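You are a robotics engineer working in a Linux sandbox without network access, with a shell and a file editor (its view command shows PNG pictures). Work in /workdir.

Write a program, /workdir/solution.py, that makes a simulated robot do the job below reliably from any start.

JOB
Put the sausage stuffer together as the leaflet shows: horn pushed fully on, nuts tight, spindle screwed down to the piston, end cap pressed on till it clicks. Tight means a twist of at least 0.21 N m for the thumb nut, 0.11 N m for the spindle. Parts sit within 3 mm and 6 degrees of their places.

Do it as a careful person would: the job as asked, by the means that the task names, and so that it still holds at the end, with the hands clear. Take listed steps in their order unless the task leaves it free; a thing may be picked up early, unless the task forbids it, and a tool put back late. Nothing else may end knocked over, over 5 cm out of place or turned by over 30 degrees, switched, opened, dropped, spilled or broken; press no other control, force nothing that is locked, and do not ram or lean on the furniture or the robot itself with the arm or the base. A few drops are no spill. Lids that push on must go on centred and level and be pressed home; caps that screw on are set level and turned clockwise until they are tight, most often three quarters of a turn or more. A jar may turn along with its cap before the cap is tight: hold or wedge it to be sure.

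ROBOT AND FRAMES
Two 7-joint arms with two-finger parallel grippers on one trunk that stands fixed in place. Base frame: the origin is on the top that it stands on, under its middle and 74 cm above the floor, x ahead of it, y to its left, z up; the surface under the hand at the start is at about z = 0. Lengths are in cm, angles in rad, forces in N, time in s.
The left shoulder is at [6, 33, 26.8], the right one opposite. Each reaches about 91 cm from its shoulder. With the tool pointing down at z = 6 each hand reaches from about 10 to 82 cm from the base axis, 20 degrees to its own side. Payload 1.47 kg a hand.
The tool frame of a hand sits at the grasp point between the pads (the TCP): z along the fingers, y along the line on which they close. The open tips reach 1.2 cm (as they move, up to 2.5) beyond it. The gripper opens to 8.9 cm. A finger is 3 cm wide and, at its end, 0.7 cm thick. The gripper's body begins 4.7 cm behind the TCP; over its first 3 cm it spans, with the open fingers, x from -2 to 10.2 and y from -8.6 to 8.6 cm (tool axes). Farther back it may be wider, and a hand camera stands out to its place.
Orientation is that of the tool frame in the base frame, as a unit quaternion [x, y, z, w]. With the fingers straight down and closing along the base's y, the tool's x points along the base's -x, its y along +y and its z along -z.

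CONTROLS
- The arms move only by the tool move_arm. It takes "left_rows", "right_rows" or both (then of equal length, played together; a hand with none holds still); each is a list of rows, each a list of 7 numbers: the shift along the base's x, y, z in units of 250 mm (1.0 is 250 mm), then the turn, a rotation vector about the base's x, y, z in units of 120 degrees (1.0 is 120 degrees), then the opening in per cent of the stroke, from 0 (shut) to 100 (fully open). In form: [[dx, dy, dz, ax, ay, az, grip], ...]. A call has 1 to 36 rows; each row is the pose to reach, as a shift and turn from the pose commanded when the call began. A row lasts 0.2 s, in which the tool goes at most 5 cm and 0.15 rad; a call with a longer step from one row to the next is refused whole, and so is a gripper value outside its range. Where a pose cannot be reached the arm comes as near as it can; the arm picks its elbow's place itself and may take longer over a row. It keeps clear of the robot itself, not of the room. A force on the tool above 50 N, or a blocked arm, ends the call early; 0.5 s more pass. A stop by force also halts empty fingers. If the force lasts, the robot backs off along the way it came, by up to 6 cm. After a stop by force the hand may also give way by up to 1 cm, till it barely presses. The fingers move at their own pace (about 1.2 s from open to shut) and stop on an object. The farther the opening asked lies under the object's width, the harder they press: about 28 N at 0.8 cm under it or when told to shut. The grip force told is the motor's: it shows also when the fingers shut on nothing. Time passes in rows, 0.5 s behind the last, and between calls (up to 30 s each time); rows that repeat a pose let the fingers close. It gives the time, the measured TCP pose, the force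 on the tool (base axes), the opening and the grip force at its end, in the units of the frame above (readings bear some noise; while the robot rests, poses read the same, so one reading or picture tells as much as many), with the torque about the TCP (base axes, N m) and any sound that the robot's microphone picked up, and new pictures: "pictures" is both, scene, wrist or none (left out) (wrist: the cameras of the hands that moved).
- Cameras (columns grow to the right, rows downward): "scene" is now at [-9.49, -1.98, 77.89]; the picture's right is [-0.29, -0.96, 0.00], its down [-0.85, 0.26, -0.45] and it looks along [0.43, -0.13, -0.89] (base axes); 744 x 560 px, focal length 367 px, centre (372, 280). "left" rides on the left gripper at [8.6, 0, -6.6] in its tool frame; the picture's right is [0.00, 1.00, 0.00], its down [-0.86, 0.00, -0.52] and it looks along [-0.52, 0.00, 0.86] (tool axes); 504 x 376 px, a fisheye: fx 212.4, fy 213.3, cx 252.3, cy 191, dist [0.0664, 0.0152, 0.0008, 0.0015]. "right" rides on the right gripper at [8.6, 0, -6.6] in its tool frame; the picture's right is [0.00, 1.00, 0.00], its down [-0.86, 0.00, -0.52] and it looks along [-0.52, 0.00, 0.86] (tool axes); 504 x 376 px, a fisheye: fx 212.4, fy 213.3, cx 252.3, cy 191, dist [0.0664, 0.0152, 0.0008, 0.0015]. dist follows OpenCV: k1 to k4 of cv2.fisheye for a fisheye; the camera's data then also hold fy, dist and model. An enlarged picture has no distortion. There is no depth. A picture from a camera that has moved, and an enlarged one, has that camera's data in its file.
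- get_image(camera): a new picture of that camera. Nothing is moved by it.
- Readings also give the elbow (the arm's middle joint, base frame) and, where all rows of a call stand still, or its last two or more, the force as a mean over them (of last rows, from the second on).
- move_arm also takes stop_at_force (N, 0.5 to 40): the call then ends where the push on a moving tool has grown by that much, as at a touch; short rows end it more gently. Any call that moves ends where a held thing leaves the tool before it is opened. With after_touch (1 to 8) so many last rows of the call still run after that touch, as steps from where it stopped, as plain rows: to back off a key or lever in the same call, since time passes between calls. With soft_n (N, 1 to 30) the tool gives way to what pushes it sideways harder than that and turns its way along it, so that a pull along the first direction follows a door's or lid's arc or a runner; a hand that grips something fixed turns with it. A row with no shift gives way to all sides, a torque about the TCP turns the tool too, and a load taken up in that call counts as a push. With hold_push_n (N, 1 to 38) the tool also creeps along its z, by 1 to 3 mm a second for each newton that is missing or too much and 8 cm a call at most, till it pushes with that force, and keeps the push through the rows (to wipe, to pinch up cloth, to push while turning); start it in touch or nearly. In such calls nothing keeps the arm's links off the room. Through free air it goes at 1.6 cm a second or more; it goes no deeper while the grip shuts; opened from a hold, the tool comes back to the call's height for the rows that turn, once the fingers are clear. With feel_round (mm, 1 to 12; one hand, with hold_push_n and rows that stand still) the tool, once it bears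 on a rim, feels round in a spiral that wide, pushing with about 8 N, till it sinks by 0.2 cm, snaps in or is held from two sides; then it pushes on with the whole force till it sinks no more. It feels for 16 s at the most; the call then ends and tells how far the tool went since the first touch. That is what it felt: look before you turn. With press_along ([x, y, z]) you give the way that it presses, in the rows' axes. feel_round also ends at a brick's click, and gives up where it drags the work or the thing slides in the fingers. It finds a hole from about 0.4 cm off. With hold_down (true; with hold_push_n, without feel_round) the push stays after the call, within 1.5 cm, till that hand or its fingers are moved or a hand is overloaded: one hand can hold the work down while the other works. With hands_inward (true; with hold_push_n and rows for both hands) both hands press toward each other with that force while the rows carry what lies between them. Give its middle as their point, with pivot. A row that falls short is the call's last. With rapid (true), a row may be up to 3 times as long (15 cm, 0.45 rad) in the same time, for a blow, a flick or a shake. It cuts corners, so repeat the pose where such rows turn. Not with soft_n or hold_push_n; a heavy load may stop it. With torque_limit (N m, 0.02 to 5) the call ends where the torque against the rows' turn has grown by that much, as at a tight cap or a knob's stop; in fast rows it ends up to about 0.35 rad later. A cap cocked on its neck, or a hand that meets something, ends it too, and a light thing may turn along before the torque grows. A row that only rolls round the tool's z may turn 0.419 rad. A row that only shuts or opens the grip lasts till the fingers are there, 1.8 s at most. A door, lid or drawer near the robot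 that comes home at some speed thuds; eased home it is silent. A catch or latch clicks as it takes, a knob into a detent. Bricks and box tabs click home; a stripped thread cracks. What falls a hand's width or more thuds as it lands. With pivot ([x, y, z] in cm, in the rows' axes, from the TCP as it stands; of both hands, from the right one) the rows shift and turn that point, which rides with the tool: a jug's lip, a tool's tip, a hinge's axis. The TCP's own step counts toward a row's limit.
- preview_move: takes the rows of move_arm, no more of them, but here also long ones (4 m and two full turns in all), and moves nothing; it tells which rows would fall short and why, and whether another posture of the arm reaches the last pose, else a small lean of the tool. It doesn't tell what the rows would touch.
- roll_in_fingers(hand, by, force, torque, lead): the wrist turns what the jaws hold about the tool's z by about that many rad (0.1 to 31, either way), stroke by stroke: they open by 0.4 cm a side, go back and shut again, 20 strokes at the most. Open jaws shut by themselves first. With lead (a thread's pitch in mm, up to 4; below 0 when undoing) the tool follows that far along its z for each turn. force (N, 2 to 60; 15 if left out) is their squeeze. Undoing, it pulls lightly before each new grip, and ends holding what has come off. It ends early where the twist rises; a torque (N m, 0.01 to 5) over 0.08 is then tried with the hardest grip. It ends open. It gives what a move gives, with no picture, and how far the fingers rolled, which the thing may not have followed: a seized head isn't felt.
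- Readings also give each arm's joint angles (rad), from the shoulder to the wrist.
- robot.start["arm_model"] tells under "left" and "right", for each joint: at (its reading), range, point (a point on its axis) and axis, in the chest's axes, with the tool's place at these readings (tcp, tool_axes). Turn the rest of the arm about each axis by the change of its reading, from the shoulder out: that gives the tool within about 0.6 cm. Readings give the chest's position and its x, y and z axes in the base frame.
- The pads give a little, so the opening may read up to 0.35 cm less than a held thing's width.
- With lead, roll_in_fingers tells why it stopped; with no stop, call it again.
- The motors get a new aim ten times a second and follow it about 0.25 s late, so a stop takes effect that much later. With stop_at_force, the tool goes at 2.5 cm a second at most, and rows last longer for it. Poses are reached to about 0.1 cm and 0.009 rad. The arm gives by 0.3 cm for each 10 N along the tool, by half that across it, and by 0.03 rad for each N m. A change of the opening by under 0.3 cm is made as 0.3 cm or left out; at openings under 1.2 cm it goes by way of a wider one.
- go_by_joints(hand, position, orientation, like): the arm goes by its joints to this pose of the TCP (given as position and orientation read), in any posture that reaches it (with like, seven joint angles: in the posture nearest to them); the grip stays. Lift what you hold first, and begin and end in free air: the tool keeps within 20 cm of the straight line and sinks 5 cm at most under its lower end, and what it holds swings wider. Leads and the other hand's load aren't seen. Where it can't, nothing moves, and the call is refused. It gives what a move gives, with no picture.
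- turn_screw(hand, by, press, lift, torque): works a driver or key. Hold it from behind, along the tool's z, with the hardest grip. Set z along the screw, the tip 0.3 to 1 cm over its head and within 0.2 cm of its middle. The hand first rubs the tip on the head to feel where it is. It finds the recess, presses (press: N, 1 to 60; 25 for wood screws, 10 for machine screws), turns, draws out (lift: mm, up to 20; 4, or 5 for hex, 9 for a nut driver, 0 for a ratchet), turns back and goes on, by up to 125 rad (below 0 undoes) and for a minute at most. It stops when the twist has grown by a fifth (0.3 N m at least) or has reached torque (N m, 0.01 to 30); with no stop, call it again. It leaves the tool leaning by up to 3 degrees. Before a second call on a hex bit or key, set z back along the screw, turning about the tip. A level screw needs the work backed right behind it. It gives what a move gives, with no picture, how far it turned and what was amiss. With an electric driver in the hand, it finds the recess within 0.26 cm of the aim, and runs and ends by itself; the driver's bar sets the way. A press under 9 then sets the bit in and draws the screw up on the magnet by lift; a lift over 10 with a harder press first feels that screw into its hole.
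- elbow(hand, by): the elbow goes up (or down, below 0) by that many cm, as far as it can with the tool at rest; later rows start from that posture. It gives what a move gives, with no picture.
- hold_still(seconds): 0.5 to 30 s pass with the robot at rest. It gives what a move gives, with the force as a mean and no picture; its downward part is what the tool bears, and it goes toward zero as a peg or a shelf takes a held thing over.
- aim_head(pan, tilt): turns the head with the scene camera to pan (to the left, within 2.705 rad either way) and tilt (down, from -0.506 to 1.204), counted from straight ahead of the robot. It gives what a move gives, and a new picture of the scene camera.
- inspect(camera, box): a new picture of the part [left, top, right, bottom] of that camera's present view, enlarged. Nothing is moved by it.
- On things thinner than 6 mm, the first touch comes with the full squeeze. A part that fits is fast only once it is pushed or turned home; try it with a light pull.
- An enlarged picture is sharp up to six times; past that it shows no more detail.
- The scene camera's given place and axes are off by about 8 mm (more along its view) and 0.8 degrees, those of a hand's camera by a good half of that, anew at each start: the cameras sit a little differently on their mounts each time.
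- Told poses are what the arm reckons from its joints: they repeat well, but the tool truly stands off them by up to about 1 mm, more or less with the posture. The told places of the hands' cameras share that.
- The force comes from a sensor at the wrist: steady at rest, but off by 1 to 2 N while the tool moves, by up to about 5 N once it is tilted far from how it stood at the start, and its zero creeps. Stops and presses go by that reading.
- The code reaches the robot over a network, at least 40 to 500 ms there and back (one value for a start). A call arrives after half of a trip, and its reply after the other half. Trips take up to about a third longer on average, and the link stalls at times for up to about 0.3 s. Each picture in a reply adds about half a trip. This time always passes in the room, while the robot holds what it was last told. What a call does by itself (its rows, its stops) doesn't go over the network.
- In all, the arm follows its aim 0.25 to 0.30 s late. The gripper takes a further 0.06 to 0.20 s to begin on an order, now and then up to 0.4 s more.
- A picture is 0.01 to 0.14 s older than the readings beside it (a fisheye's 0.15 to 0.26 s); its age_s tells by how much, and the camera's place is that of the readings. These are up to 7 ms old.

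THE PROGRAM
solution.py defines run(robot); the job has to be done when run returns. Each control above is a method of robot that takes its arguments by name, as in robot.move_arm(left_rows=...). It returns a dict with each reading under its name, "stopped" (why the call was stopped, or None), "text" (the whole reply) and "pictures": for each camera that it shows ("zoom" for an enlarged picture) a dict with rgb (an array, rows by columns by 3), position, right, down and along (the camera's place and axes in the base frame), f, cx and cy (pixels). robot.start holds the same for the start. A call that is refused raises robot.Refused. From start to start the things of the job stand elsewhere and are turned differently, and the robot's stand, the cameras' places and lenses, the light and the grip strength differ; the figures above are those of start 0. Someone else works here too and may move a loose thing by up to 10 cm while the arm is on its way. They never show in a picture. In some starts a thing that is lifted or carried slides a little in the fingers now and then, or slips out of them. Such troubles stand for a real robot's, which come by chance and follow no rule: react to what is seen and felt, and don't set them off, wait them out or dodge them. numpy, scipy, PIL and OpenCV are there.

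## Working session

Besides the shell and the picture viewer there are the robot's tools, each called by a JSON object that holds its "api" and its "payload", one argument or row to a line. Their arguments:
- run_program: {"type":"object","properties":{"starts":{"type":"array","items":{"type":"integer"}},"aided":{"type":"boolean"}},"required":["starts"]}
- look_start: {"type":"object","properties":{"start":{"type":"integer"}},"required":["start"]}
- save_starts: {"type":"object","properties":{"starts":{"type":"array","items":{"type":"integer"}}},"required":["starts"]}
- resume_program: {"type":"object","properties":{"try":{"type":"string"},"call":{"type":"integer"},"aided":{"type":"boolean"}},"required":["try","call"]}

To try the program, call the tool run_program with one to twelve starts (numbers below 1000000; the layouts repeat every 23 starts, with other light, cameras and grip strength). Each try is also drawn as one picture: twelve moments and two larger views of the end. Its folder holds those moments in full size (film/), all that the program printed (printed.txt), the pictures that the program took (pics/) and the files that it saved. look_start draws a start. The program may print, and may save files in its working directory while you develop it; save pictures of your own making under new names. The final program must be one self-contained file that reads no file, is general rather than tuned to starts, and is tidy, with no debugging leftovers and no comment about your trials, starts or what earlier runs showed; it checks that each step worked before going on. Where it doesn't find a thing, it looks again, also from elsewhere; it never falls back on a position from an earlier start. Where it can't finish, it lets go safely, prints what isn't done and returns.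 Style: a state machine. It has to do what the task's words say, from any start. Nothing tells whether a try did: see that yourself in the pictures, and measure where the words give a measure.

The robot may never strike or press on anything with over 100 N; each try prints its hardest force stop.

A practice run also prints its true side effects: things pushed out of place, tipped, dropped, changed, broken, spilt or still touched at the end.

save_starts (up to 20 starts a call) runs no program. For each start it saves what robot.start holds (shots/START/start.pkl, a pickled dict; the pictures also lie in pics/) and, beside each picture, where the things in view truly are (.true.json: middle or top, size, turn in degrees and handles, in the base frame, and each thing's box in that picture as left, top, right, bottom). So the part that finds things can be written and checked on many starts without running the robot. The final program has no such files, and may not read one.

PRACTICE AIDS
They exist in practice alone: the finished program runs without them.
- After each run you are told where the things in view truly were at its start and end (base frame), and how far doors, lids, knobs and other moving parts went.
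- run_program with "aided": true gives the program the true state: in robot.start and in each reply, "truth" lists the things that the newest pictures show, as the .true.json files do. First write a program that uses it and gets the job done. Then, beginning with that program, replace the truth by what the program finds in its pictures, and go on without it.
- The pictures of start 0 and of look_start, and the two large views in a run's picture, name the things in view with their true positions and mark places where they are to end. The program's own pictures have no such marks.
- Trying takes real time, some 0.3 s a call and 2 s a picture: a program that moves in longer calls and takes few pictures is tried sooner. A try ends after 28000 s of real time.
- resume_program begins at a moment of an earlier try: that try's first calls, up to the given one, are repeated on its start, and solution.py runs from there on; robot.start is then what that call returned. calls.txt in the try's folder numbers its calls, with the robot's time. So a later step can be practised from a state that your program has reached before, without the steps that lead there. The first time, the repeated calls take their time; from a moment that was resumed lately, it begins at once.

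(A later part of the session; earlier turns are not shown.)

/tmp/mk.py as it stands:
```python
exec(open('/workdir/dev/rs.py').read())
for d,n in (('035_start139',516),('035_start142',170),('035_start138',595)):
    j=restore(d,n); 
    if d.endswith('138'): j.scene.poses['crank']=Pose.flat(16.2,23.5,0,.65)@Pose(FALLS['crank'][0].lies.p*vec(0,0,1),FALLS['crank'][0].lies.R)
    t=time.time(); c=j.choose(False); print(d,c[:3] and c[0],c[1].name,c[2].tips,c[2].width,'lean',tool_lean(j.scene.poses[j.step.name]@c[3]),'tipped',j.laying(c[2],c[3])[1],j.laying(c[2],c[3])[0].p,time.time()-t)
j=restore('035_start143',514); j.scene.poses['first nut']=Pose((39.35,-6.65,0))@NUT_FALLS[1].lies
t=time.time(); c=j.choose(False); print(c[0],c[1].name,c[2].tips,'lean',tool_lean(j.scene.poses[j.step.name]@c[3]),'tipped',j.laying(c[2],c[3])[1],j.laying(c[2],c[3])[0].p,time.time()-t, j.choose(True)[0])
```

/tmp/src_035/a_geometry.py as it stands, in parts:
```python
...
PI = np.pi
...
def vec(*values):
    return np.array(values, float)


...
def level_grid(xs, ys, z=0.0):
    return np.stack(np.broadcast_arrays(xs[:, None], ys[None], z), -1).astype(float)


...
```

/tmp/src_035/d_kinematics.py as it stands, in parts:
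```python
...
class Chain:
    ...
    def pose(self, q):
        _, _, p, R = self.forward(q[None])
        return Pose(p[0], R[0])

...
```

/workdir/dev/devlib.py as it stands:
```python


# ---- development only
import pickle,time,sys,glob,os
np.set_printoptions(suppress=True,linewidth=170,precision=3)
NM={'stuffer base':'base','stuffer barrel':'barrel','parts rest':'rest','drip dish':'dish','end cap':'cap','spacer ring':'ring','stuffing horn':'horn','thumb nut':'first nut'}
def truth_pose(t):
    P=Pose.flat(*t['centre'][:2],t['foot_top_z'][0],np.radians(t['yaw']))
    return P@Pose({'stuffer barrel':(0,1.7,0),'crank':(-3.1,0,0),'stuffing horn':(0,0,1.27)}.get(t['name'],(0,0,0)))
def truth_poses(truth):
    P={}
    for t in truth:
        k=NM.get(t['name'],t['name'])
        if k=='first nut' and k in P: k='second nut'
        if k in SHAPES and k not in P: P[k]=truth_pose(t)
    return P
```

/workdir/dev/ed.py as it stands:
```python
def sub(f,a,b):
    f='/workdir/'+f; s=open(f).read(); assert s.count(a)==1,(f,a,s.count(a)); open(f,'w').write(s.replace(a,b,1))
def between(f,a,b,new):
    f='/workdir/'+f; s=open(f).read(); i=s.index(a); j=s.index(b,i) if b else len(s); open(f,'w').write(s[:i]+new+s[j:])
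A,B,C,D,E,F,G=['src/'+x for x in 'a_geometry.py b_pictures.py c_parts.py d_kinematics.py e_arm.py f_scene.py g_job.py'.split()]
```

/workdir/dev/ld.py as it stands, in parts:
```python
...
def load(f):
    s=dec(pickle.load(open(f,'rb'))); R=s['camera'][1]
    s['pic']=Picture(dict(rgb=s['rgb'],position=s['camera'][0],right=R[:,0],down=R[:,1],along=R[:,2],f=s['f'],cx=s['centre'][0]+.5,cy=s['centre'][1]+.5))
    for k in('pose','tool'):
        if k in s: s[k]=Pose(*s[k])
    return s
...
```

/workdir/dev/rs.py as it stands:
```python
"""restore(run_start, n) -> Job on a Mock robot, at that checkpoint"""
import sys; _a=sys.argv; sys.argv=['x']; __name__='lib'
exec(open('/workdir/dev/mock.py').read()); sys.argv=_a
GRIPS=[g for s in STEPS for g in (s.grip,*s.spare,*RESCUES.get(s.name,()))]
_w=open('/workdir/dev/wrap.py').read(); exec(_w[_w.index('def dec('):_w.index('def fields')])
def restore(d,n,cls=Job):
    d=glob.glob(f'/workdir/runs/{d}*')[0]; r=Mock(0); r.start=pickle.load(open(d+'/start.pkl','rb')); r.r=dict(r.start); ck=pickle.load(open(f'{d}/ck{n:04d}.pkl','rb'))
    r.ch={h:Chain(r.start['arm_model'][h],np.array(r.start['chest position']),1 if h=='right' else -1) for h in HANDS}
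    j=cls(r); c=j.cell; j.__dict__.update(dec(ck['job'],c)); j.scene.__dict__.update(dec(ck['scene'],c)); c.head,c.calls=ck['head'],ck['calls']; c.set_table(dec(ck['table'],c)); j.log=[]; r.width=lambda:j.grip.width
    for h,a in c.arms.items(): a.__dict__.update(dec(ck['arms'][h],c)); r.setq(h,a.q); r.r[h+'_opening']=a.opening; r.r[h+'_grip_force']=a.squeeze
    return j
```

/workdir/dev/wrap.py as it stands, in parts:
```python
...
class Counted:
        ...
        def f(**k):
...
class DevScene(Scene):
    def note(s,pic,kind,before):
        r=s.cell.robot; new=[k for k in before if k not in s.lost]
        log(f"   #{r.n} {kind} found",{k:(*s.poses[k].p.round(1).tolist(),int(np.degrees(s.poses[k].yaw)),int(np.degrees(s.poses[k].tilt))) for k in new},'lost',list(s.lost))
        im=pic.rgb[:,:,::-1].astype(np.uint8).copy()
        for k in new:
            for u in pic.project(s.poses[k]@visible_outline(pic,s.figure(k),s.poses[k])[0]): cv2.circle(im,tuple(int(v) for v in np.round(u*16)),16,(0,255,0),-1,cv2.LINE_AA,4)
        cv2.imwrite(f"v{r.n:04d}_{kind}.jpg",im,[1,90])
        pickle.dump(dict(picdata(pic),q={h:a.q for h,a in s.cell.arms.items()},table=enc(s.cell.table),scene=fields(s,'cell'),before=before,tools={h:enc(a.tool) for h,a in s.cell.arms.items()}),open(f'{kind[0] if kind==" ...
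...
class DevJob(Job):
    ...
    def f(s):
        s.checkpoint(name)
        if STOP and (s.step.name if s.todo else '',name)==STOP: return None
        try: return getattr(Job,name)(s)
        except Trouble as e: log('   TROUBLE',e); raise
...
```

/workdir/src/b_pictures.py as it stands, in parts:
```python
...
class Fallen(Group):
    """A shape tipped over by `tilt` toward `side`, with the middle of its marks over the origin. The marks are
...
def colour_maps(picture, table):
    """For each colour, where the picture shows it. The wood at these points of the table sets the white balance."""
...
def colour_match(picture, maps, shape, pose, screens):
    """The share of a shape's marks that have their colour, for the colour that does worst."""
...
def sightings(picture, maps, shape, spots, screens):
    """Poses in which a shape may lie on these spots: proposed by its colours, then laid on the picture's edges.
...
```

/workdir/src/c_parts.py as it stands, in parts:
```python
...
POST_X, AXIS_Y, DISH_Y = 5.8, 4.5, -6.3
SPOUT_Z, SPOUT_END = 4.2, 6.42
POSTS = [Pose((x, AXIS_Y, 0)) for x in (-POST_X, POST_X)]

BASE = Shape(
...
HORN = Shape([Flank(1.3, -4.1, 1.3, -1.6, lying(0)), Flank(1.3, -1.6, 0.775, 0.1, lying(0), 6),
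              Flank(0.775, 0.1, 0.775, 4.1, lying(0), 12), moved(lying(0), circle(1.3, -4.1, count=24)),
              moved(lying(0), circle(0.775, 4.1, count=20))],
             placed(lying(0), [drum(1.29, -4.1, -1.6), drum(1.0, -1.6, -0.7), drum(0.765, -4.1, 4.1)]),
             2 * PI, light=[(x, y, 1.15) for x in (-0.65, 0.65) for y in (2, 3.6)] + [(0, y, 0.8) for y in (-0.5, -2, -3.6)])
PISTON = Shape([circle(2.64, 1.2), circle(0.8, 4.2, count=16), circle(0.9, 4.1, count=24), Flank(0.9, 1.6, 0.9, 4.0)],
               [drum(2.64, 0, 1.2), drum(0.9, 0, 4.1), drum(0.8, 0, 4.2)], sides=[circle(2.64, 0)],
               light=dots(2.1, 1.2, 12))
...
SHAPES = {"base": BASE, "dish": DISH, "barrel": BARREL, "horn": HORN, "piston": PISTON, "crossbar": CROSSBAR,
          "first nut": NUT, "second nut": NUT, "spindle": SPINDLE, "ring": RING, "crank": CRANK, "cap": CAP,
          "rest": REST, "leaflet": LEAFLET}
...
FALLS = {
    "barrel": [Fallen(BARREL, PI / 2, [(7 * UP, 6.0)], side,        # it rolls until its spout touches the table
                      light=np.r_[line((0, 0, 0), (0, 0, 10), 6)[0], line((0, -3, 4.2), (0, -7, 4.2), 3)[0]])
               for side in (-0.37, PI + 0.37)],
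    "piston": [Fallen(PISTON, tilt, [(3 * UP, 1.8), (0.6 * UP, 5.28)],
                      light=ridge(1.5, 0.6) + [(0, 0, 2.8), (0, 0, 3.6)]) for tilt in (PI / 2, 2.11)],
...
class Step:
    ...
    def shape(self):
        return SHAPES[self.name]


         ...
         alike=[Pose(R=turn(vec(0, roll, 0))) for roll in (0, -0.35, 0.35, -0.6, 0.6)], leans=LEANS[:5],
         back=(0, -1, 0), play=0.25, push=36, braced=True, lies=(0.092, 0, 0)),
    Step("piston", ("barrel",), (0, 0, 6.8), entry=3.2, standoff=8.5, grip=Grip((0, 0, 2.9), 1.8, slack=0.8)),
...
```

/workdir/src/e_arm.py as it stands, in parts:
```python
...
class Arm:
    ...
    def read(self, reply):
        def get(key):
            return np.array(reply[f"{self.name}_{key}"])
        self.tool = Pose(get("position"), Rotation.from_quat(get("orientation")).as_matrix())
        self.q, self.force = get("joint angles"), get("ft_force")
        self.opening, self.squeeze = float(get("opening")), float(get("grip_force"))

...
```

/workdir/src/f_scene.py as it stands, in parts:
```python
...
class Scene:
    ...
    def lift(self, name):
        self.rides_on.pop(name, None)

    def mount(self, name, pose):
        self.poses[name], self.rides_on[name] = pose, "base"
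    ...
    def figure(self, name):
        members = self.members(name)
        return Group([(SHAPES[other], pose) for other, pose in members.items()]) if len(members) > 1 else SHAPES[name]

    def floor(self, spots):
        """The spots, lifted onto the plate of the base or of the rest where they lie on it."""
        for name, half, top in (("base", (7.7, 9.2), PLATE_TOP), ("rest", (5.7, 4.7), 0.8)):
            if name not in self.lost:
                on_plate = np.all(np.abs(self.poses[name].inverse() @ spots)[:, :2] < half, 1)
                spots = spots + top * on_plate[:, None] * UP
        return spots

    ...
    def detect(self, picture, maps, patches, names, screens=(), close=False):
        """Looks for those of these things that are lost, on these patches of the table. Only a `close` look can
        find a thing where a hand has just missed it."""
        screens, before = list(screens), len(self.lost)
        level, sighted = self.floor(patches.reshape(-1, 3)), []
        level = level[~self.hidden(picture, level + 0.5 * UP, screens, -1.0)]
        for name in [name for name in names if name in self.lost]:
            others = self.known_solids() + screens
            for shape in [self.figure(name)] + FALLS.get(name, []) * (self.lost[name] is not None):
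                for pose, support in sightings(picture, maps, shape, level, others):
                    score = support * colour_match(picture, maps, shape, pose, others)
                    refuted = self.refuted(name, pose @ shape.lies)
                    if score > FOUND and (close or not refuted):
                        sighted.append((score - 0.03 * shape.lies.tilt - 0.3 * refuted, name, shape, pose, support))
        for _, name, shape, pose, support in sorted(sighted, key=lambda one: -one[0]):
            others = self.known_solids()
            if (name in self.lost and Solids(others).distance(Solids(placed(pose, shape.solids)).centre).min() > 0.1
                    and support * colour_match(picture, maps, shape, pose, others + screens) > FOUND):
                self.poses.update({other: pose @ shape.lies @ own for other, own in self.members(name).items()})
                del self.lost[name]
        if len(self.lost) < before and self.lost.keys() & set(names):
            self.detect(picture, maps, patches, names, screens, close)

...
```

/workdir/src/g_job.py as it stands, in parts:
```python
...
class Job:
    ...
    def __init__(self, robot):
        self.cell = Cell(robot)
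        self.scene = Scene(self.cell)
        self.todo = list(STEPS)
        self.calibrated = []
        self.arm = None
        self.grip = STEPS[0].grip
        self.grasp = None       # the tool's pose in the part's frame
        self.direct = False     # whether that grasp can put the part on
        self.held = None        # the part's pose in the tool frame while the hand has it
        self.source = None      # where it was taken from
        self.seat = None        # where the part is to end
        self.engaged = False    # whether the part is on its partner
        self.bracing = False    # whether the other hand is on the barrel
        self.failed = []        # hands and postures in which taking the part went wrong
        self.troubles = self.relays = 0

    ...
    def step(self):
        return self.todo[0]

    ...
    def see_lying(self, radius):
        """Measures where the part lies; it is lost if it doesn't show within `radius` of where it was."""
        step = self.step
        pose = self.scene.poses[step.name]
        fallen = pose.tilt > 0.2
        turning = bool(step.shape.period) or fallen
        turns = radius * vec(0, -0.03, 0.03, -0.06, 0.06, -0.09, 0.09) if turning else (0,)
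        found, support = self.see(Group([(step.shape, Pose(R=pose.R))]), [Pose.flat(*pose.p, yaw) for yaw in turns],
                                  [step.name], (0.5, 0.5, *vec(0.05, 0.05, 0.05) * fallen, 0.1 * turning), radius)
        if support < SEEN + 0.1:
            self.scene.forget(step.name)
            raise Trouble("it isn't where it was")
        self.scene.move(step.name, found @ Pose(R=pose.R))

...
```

```bash
cd /workdir; cat > dev/t24.py <<'E'
"""t24.py file name x y : all resting shapes of a part near (x,y) in a hunt/survey picture"""
exec(open('/workdir/dev/ld.py').read())
def cands(f,name,at,r=6):
    s=load(f); p=s['pic']; at=vec(*at[:2],0)
    spots=level_grid(np.arange(-r,r,.5),np.arange(-r,r,.5)).reshape(-1,3)+at; maps=colour_maps(p,at+level_grid(np.arange(-20,20,2.),np.arange(-20,20,2.)).reshape(-1,3)); out=[]
    for i,sh in enumerate([SHAPES[name]]+FALLS.get(name,[])):
        c=[(float(a*colour_match(p,maps,sh,R,[])),float(a),R) for R,a in sightings(p,maps,sh,spots,[])]
        if c: b=max(c,key=lambda c:c[0]); out.append('%d: %.2f (sup %.2f) at %s'%(i,b[0],b[1],b[2].p[:2].round(1)))
    print(f[-22:],name,' | '.join(out))
if __name__=='__main__': cands(sys.argv[1],sys.argv[2],[float(v) for v in sys.argv[3:5]])
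E
cat > /tmp/mk2.py <<'E'
__name__='x'; exec(open('/workdir/dev/t24.py').read()); R='/workdir/runs/035_start'
for n in (585,608,631,657): cands(R+f'138/h{n:04d}.pkl','crank',(20,24))
for n in (488,526,539,551,564): cands(R+f'143/h{n:04d}.pkl','first nut',(39.3,-6.7),3)
cands(R+'143/h0514.pkl','first nut',(9.6,-1.3),3); cands(R+'139/h0516.pkl','first nut',(46.8,-3),3); cands(R+'142/h0170.pkl','first nut',(41.6,-9.2),3); cands(R+'142/h0170.pkl','first nut',(20.6,-27.3),3)
cands(R+'143/m0498.pkl','first nut',(39.3,-6.7),3); cands(R+'138/m0595.pkl','crank',(20,24))
E
OMP_NUM_THREADS=1 python /tmp/mk2.py
```

```text
035_start138/h0585.pkl crank 0: 0.09 (sup 0.31) at [16.6 23.6] | 1: 0.61 (sup 0.62) at [19.9 24.3] | 2: 0.00 (sup 0.22) at [19.8 23.9]
035_start138/h0608.pkl crank 0: 0.15 (sup 0.36) at [16.4 22.9] | 1: 0.69 (sup 0.70) at [19.8 24.3] | 2: 0.07 (sup 0.26) at [20.4 25.1]
035_start138/h0631.pkl crank 0: 0.15 (sup 0.37) at [16.4 22.8] | 1: 0.67 (sup 0.68) at [19.8 24.2] | 2: 0.06 (sup 0.23) at [20.3 25. ]
035_start138/h0657.pkl crank 0: 0.14 (sup 0.36) at [16.4 22.8] | 1: 0.68 (sup 0.69) at [19.8 24.2] | 2: 0.08 (sup 0.28) at [20.4 25. ]
035_start143/h0488.pkl first nut 0: 0.70 (sup 0.70) at [39.2 -6.8] | 1: 0.40 (sup 0.41) at [39.2 -7. ] | 2: 0.79 (sup 0.79) at [39.3 -6.9]
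035_start143/h0526.pkl first nut 0: 0.86 (sup 0.87) at [39.3 -6.5] | 1: 0.36 (sup 0.41) at [38.9 -6.9] | 2: 0.80 (sup 0.82) at [39.5 -6.6]
035_start143/h0539.pkl first nut 0: 0.88 (sup 0.88) at [39.3 -6.6] | 1: 0.33 (sup 0.35) at [38.4 -6.4] | 2: 0.84 (sup 0.85) at [39.4 -6.7]
035_start143/h0551.pkl first nut 0: 0.88 (sup 0.88) at [39.3 -6.7] | 1: 0.33 (sup 0.39) at [39.9 -6.8] | 2: 0.82 (sup 0.83) at [39.4 -6.7]
035_start143/h0564.pkl first nut 0: 0.85 (sup 0.85) at [39.3 -6.5] | 1: 0.34 (sup 0.39) at [39.  -6.2] | 2: 0.86 (sup 0.87) at [39.4 -6.6]
035_start143/h0514.pkl first nut 0: 0.96 (sup 0.96) at [ 9.6 -1.3] | 1: 0.36 (sup 0.42) at [ 9.1 -1.3] | 2: 0.65 (sup 0.65) at [ 9.6 -1.4]
035_start139/h0516.pkl first nut 0: 0.13 (sup 0.36) at [46.4 -3.6] | 1: 0.65 (sup 0.65) at [46.6 -3.6] | 2: 0.23 (sup 0.54) at [48.3 -1.5]
035_start142/h0170.pkl first nut 0: 0.95 (sup 0.95) at [41.6 -9.1] | 1: 0.34 (sup 0.34) at [41.9 -9.9] | 2: 0.57 (sup 0.57) at [41.8 -9.1]
035_start142/h0170.pkl first nut 0: 0.91 (sup 0.91) at [ 20.6 -27.3] | 1: 0.53 (sup 0.55) at [ 21.4 -26.9] | 2: 0.54 (sup 0.54) at [ 20.4 -27.6]
035_start143/m0498.pkl first nut 0: 0.76 (sup 0.77) at [38.8 -6.6] | 1: 0.49 (sup 0.49) at [37.5 -6.4] | 2: 0.81 (sup 0.84) at [39.1 -6.6]
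035_start138/m0595.pkl crank 0: 0.00 (sup 0.33) at [16.5 23.1] | 1: 0.73 (sup 0.75) at [19.5 24.2] | 2: 0.01 (sup 0.31) at [19.5 23.5]
```

```bash
cd /workdir; cat > /tmp/e3.py <<'E'
exec(open('/workdir/dev/ed.py').read())
sub(C,'''    "piston": [Fallen(PISTON''','''    "horn": [Fallen(HORN, HORN_DROOP, [], -PI / 2,
                    light=list(product((-0.6, 0.6), (2, 3.6), [0])) + [(0, y, 0) for y in (-0.5, -2, -3.6)])],
    "piston": [Fallen(PISTON''')
sub(C,"SPOUT_Z, SPOUT_END = 4.2, 6.42\n","SPOUT_Z, SPOUT_END = 4.2, 6.42\nHORN_DROOP = 0.092      # as it lies on the table\n")
sub(C,"lies=(0.092, 0, 0)","lies=(HORN_DROOP, 0, 0)")
sub(F,'''    def floor(self, spots):''','''    def guises(self, name):
        """The shapes in which a lost thing may show."""
        fallen = FALLS.get(name, []) if self.lost[name] else []
        return fallen if name == "horn" else [self.figure(name)] + fallen

    def floor(self, spots):''')
sub(F,"[self.figure(name)] + FALLS.get(name, []) * (self.lost[name] is not None):","self.guises(name):")
sub(F,"                del self.lost[name]\n","                self.tumbled = (self.tumbled | {name}) if isinstance(shape, Fallen) else self.tumbled - {name}\n                del self.lost[name]\n")
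sub(F,"        self.held = None ","        self.tumbled = set()    # parts that don't stand as they were put\n        self.held = None ")
sub(F,"        self.rides_on.pop(name, None)\n","        self.rides_on.pop(name, None)\n        self.tumbled.discard(name)\n")
sub(F,"score - 0.03 * shape.lies.tilt - 0.3 * refuted","score - 0.02 * shape.lies.tilt - 0.3 * refuted")
sub(G,"        fallen = pose.tilt > 0.2\n        turning = bool(step.shape.period) or fallen\n","        fallen = step.name in self.scene.tumbled\n        turning = bool(step.shape.period) or pose.tilt > 0.2\n")
E
python /tmp/e3.py; sed -i "s/^    t=time.time(); c=j.choose(False); print(d/    if d.endswith('142'): j.scene.poses['horn']=Pose.flat(23.9,-10.4,1.14,1.03)@Pose(R=FALLS['horn'][0].lies.R)\n&/" /tmp/mk.py; OMP_NUM_THREADS=1 python /tmp/mk.py; OMP_NUM_THREADS=1 python dev/t24.py runs/035_start142/h0170.pkl horn 24 -10; sed -i 's/s.poses\[k\]@visible_outline(pic,s.figure(k),s.poses\[k\])/s.poses[k]@visible_outline(pic,s.figure(k),s.poses[k])/' dev/wrap.py
```

```text
035_start139 17.6595521777661 left [0.   0.   0.95] 3.0 lean 1.4901161193847656e-08 tipped 0.65 [0.    0.    0.537] 1.5457918643951416
035_start142 0.9115851263284931 left (0, 0, -0.5) 8.2 lean 0.09200000000000141 tipped 0.0 [0.    0.    1.138] 1.1872787475585938
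035_start138 4.56023900574544 left [6.4 0.  2.6] 2.2 lean 0.5 tipped 0.05 [0.    0.    0.065] 0.36215710639953613
36.879419627745996 left [0.   0.   0.95] lean 0.9500000000000002 tipped 1.5 [0.    0.    2.082] 1.5655758380889893 inf
035_start142/h0170.pkl horn 0: 0.72 (sup 0.72) at [ 23.6 -10.4] | 1: 0.95 (sup 0.95) at [ 23.2 -10.1]
```

```bash
cd /workdir && wc -l src/*.py && ls dev runs | head -100
```

```text
   124 src/a_geometry.py
   410 src/b_pictures.py
   267 src/c_parts.py
   130 src/d_kinematics.py
   307 src/e_arm.py
   232 src/f_scene.py
   649 src/g_job.py
  2119 total
dev:
__pycache__
build.py
devlib.py
ed.py
kin_test.py
ld.py
md.py
measure.py
mock.py
mockall.sh
mount4.pkl
pk.py
rs.py
sheet.py
show_axes.py
show_balls.py
t1.py
t10.py
t11.py
t12.py
t13.py
t14.py
t15.py
t16.py
t17.py
t18.py
t19.py
t2.py
t20.py
t21.py
t22.py
t23.py
t24.py
t3.py
t4.py
t5.py
t6.py
t7.py
t8.py
t9.py
truth.py
wrap.py
x1.py
x2.py
x3.py
x4.py

runs:
003_start1
004_start0
005_start0
006_start0
007_start0
008_start4
009_start4
010_start4
011_start4
012_start4
013_start4
014_start4
015_start4
016_start4
017_start4
018_start4
019_start4
020_start4
021_start23
021_start24
021_start25
021_start26
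021_start28
021_start31
021_start34
021_start41
022_start4
023_start0
023_start1
023_start4
024_start0
024_start1
024_start4
025_start1
026_start4
027_start4
028_start4
029_start4
030_start100
030_start101
030_start102
030_start103
030_start104
030_start105
030_start106
030_start107
030_start108
030_start109
030_start110
030_start111
031_start107
```

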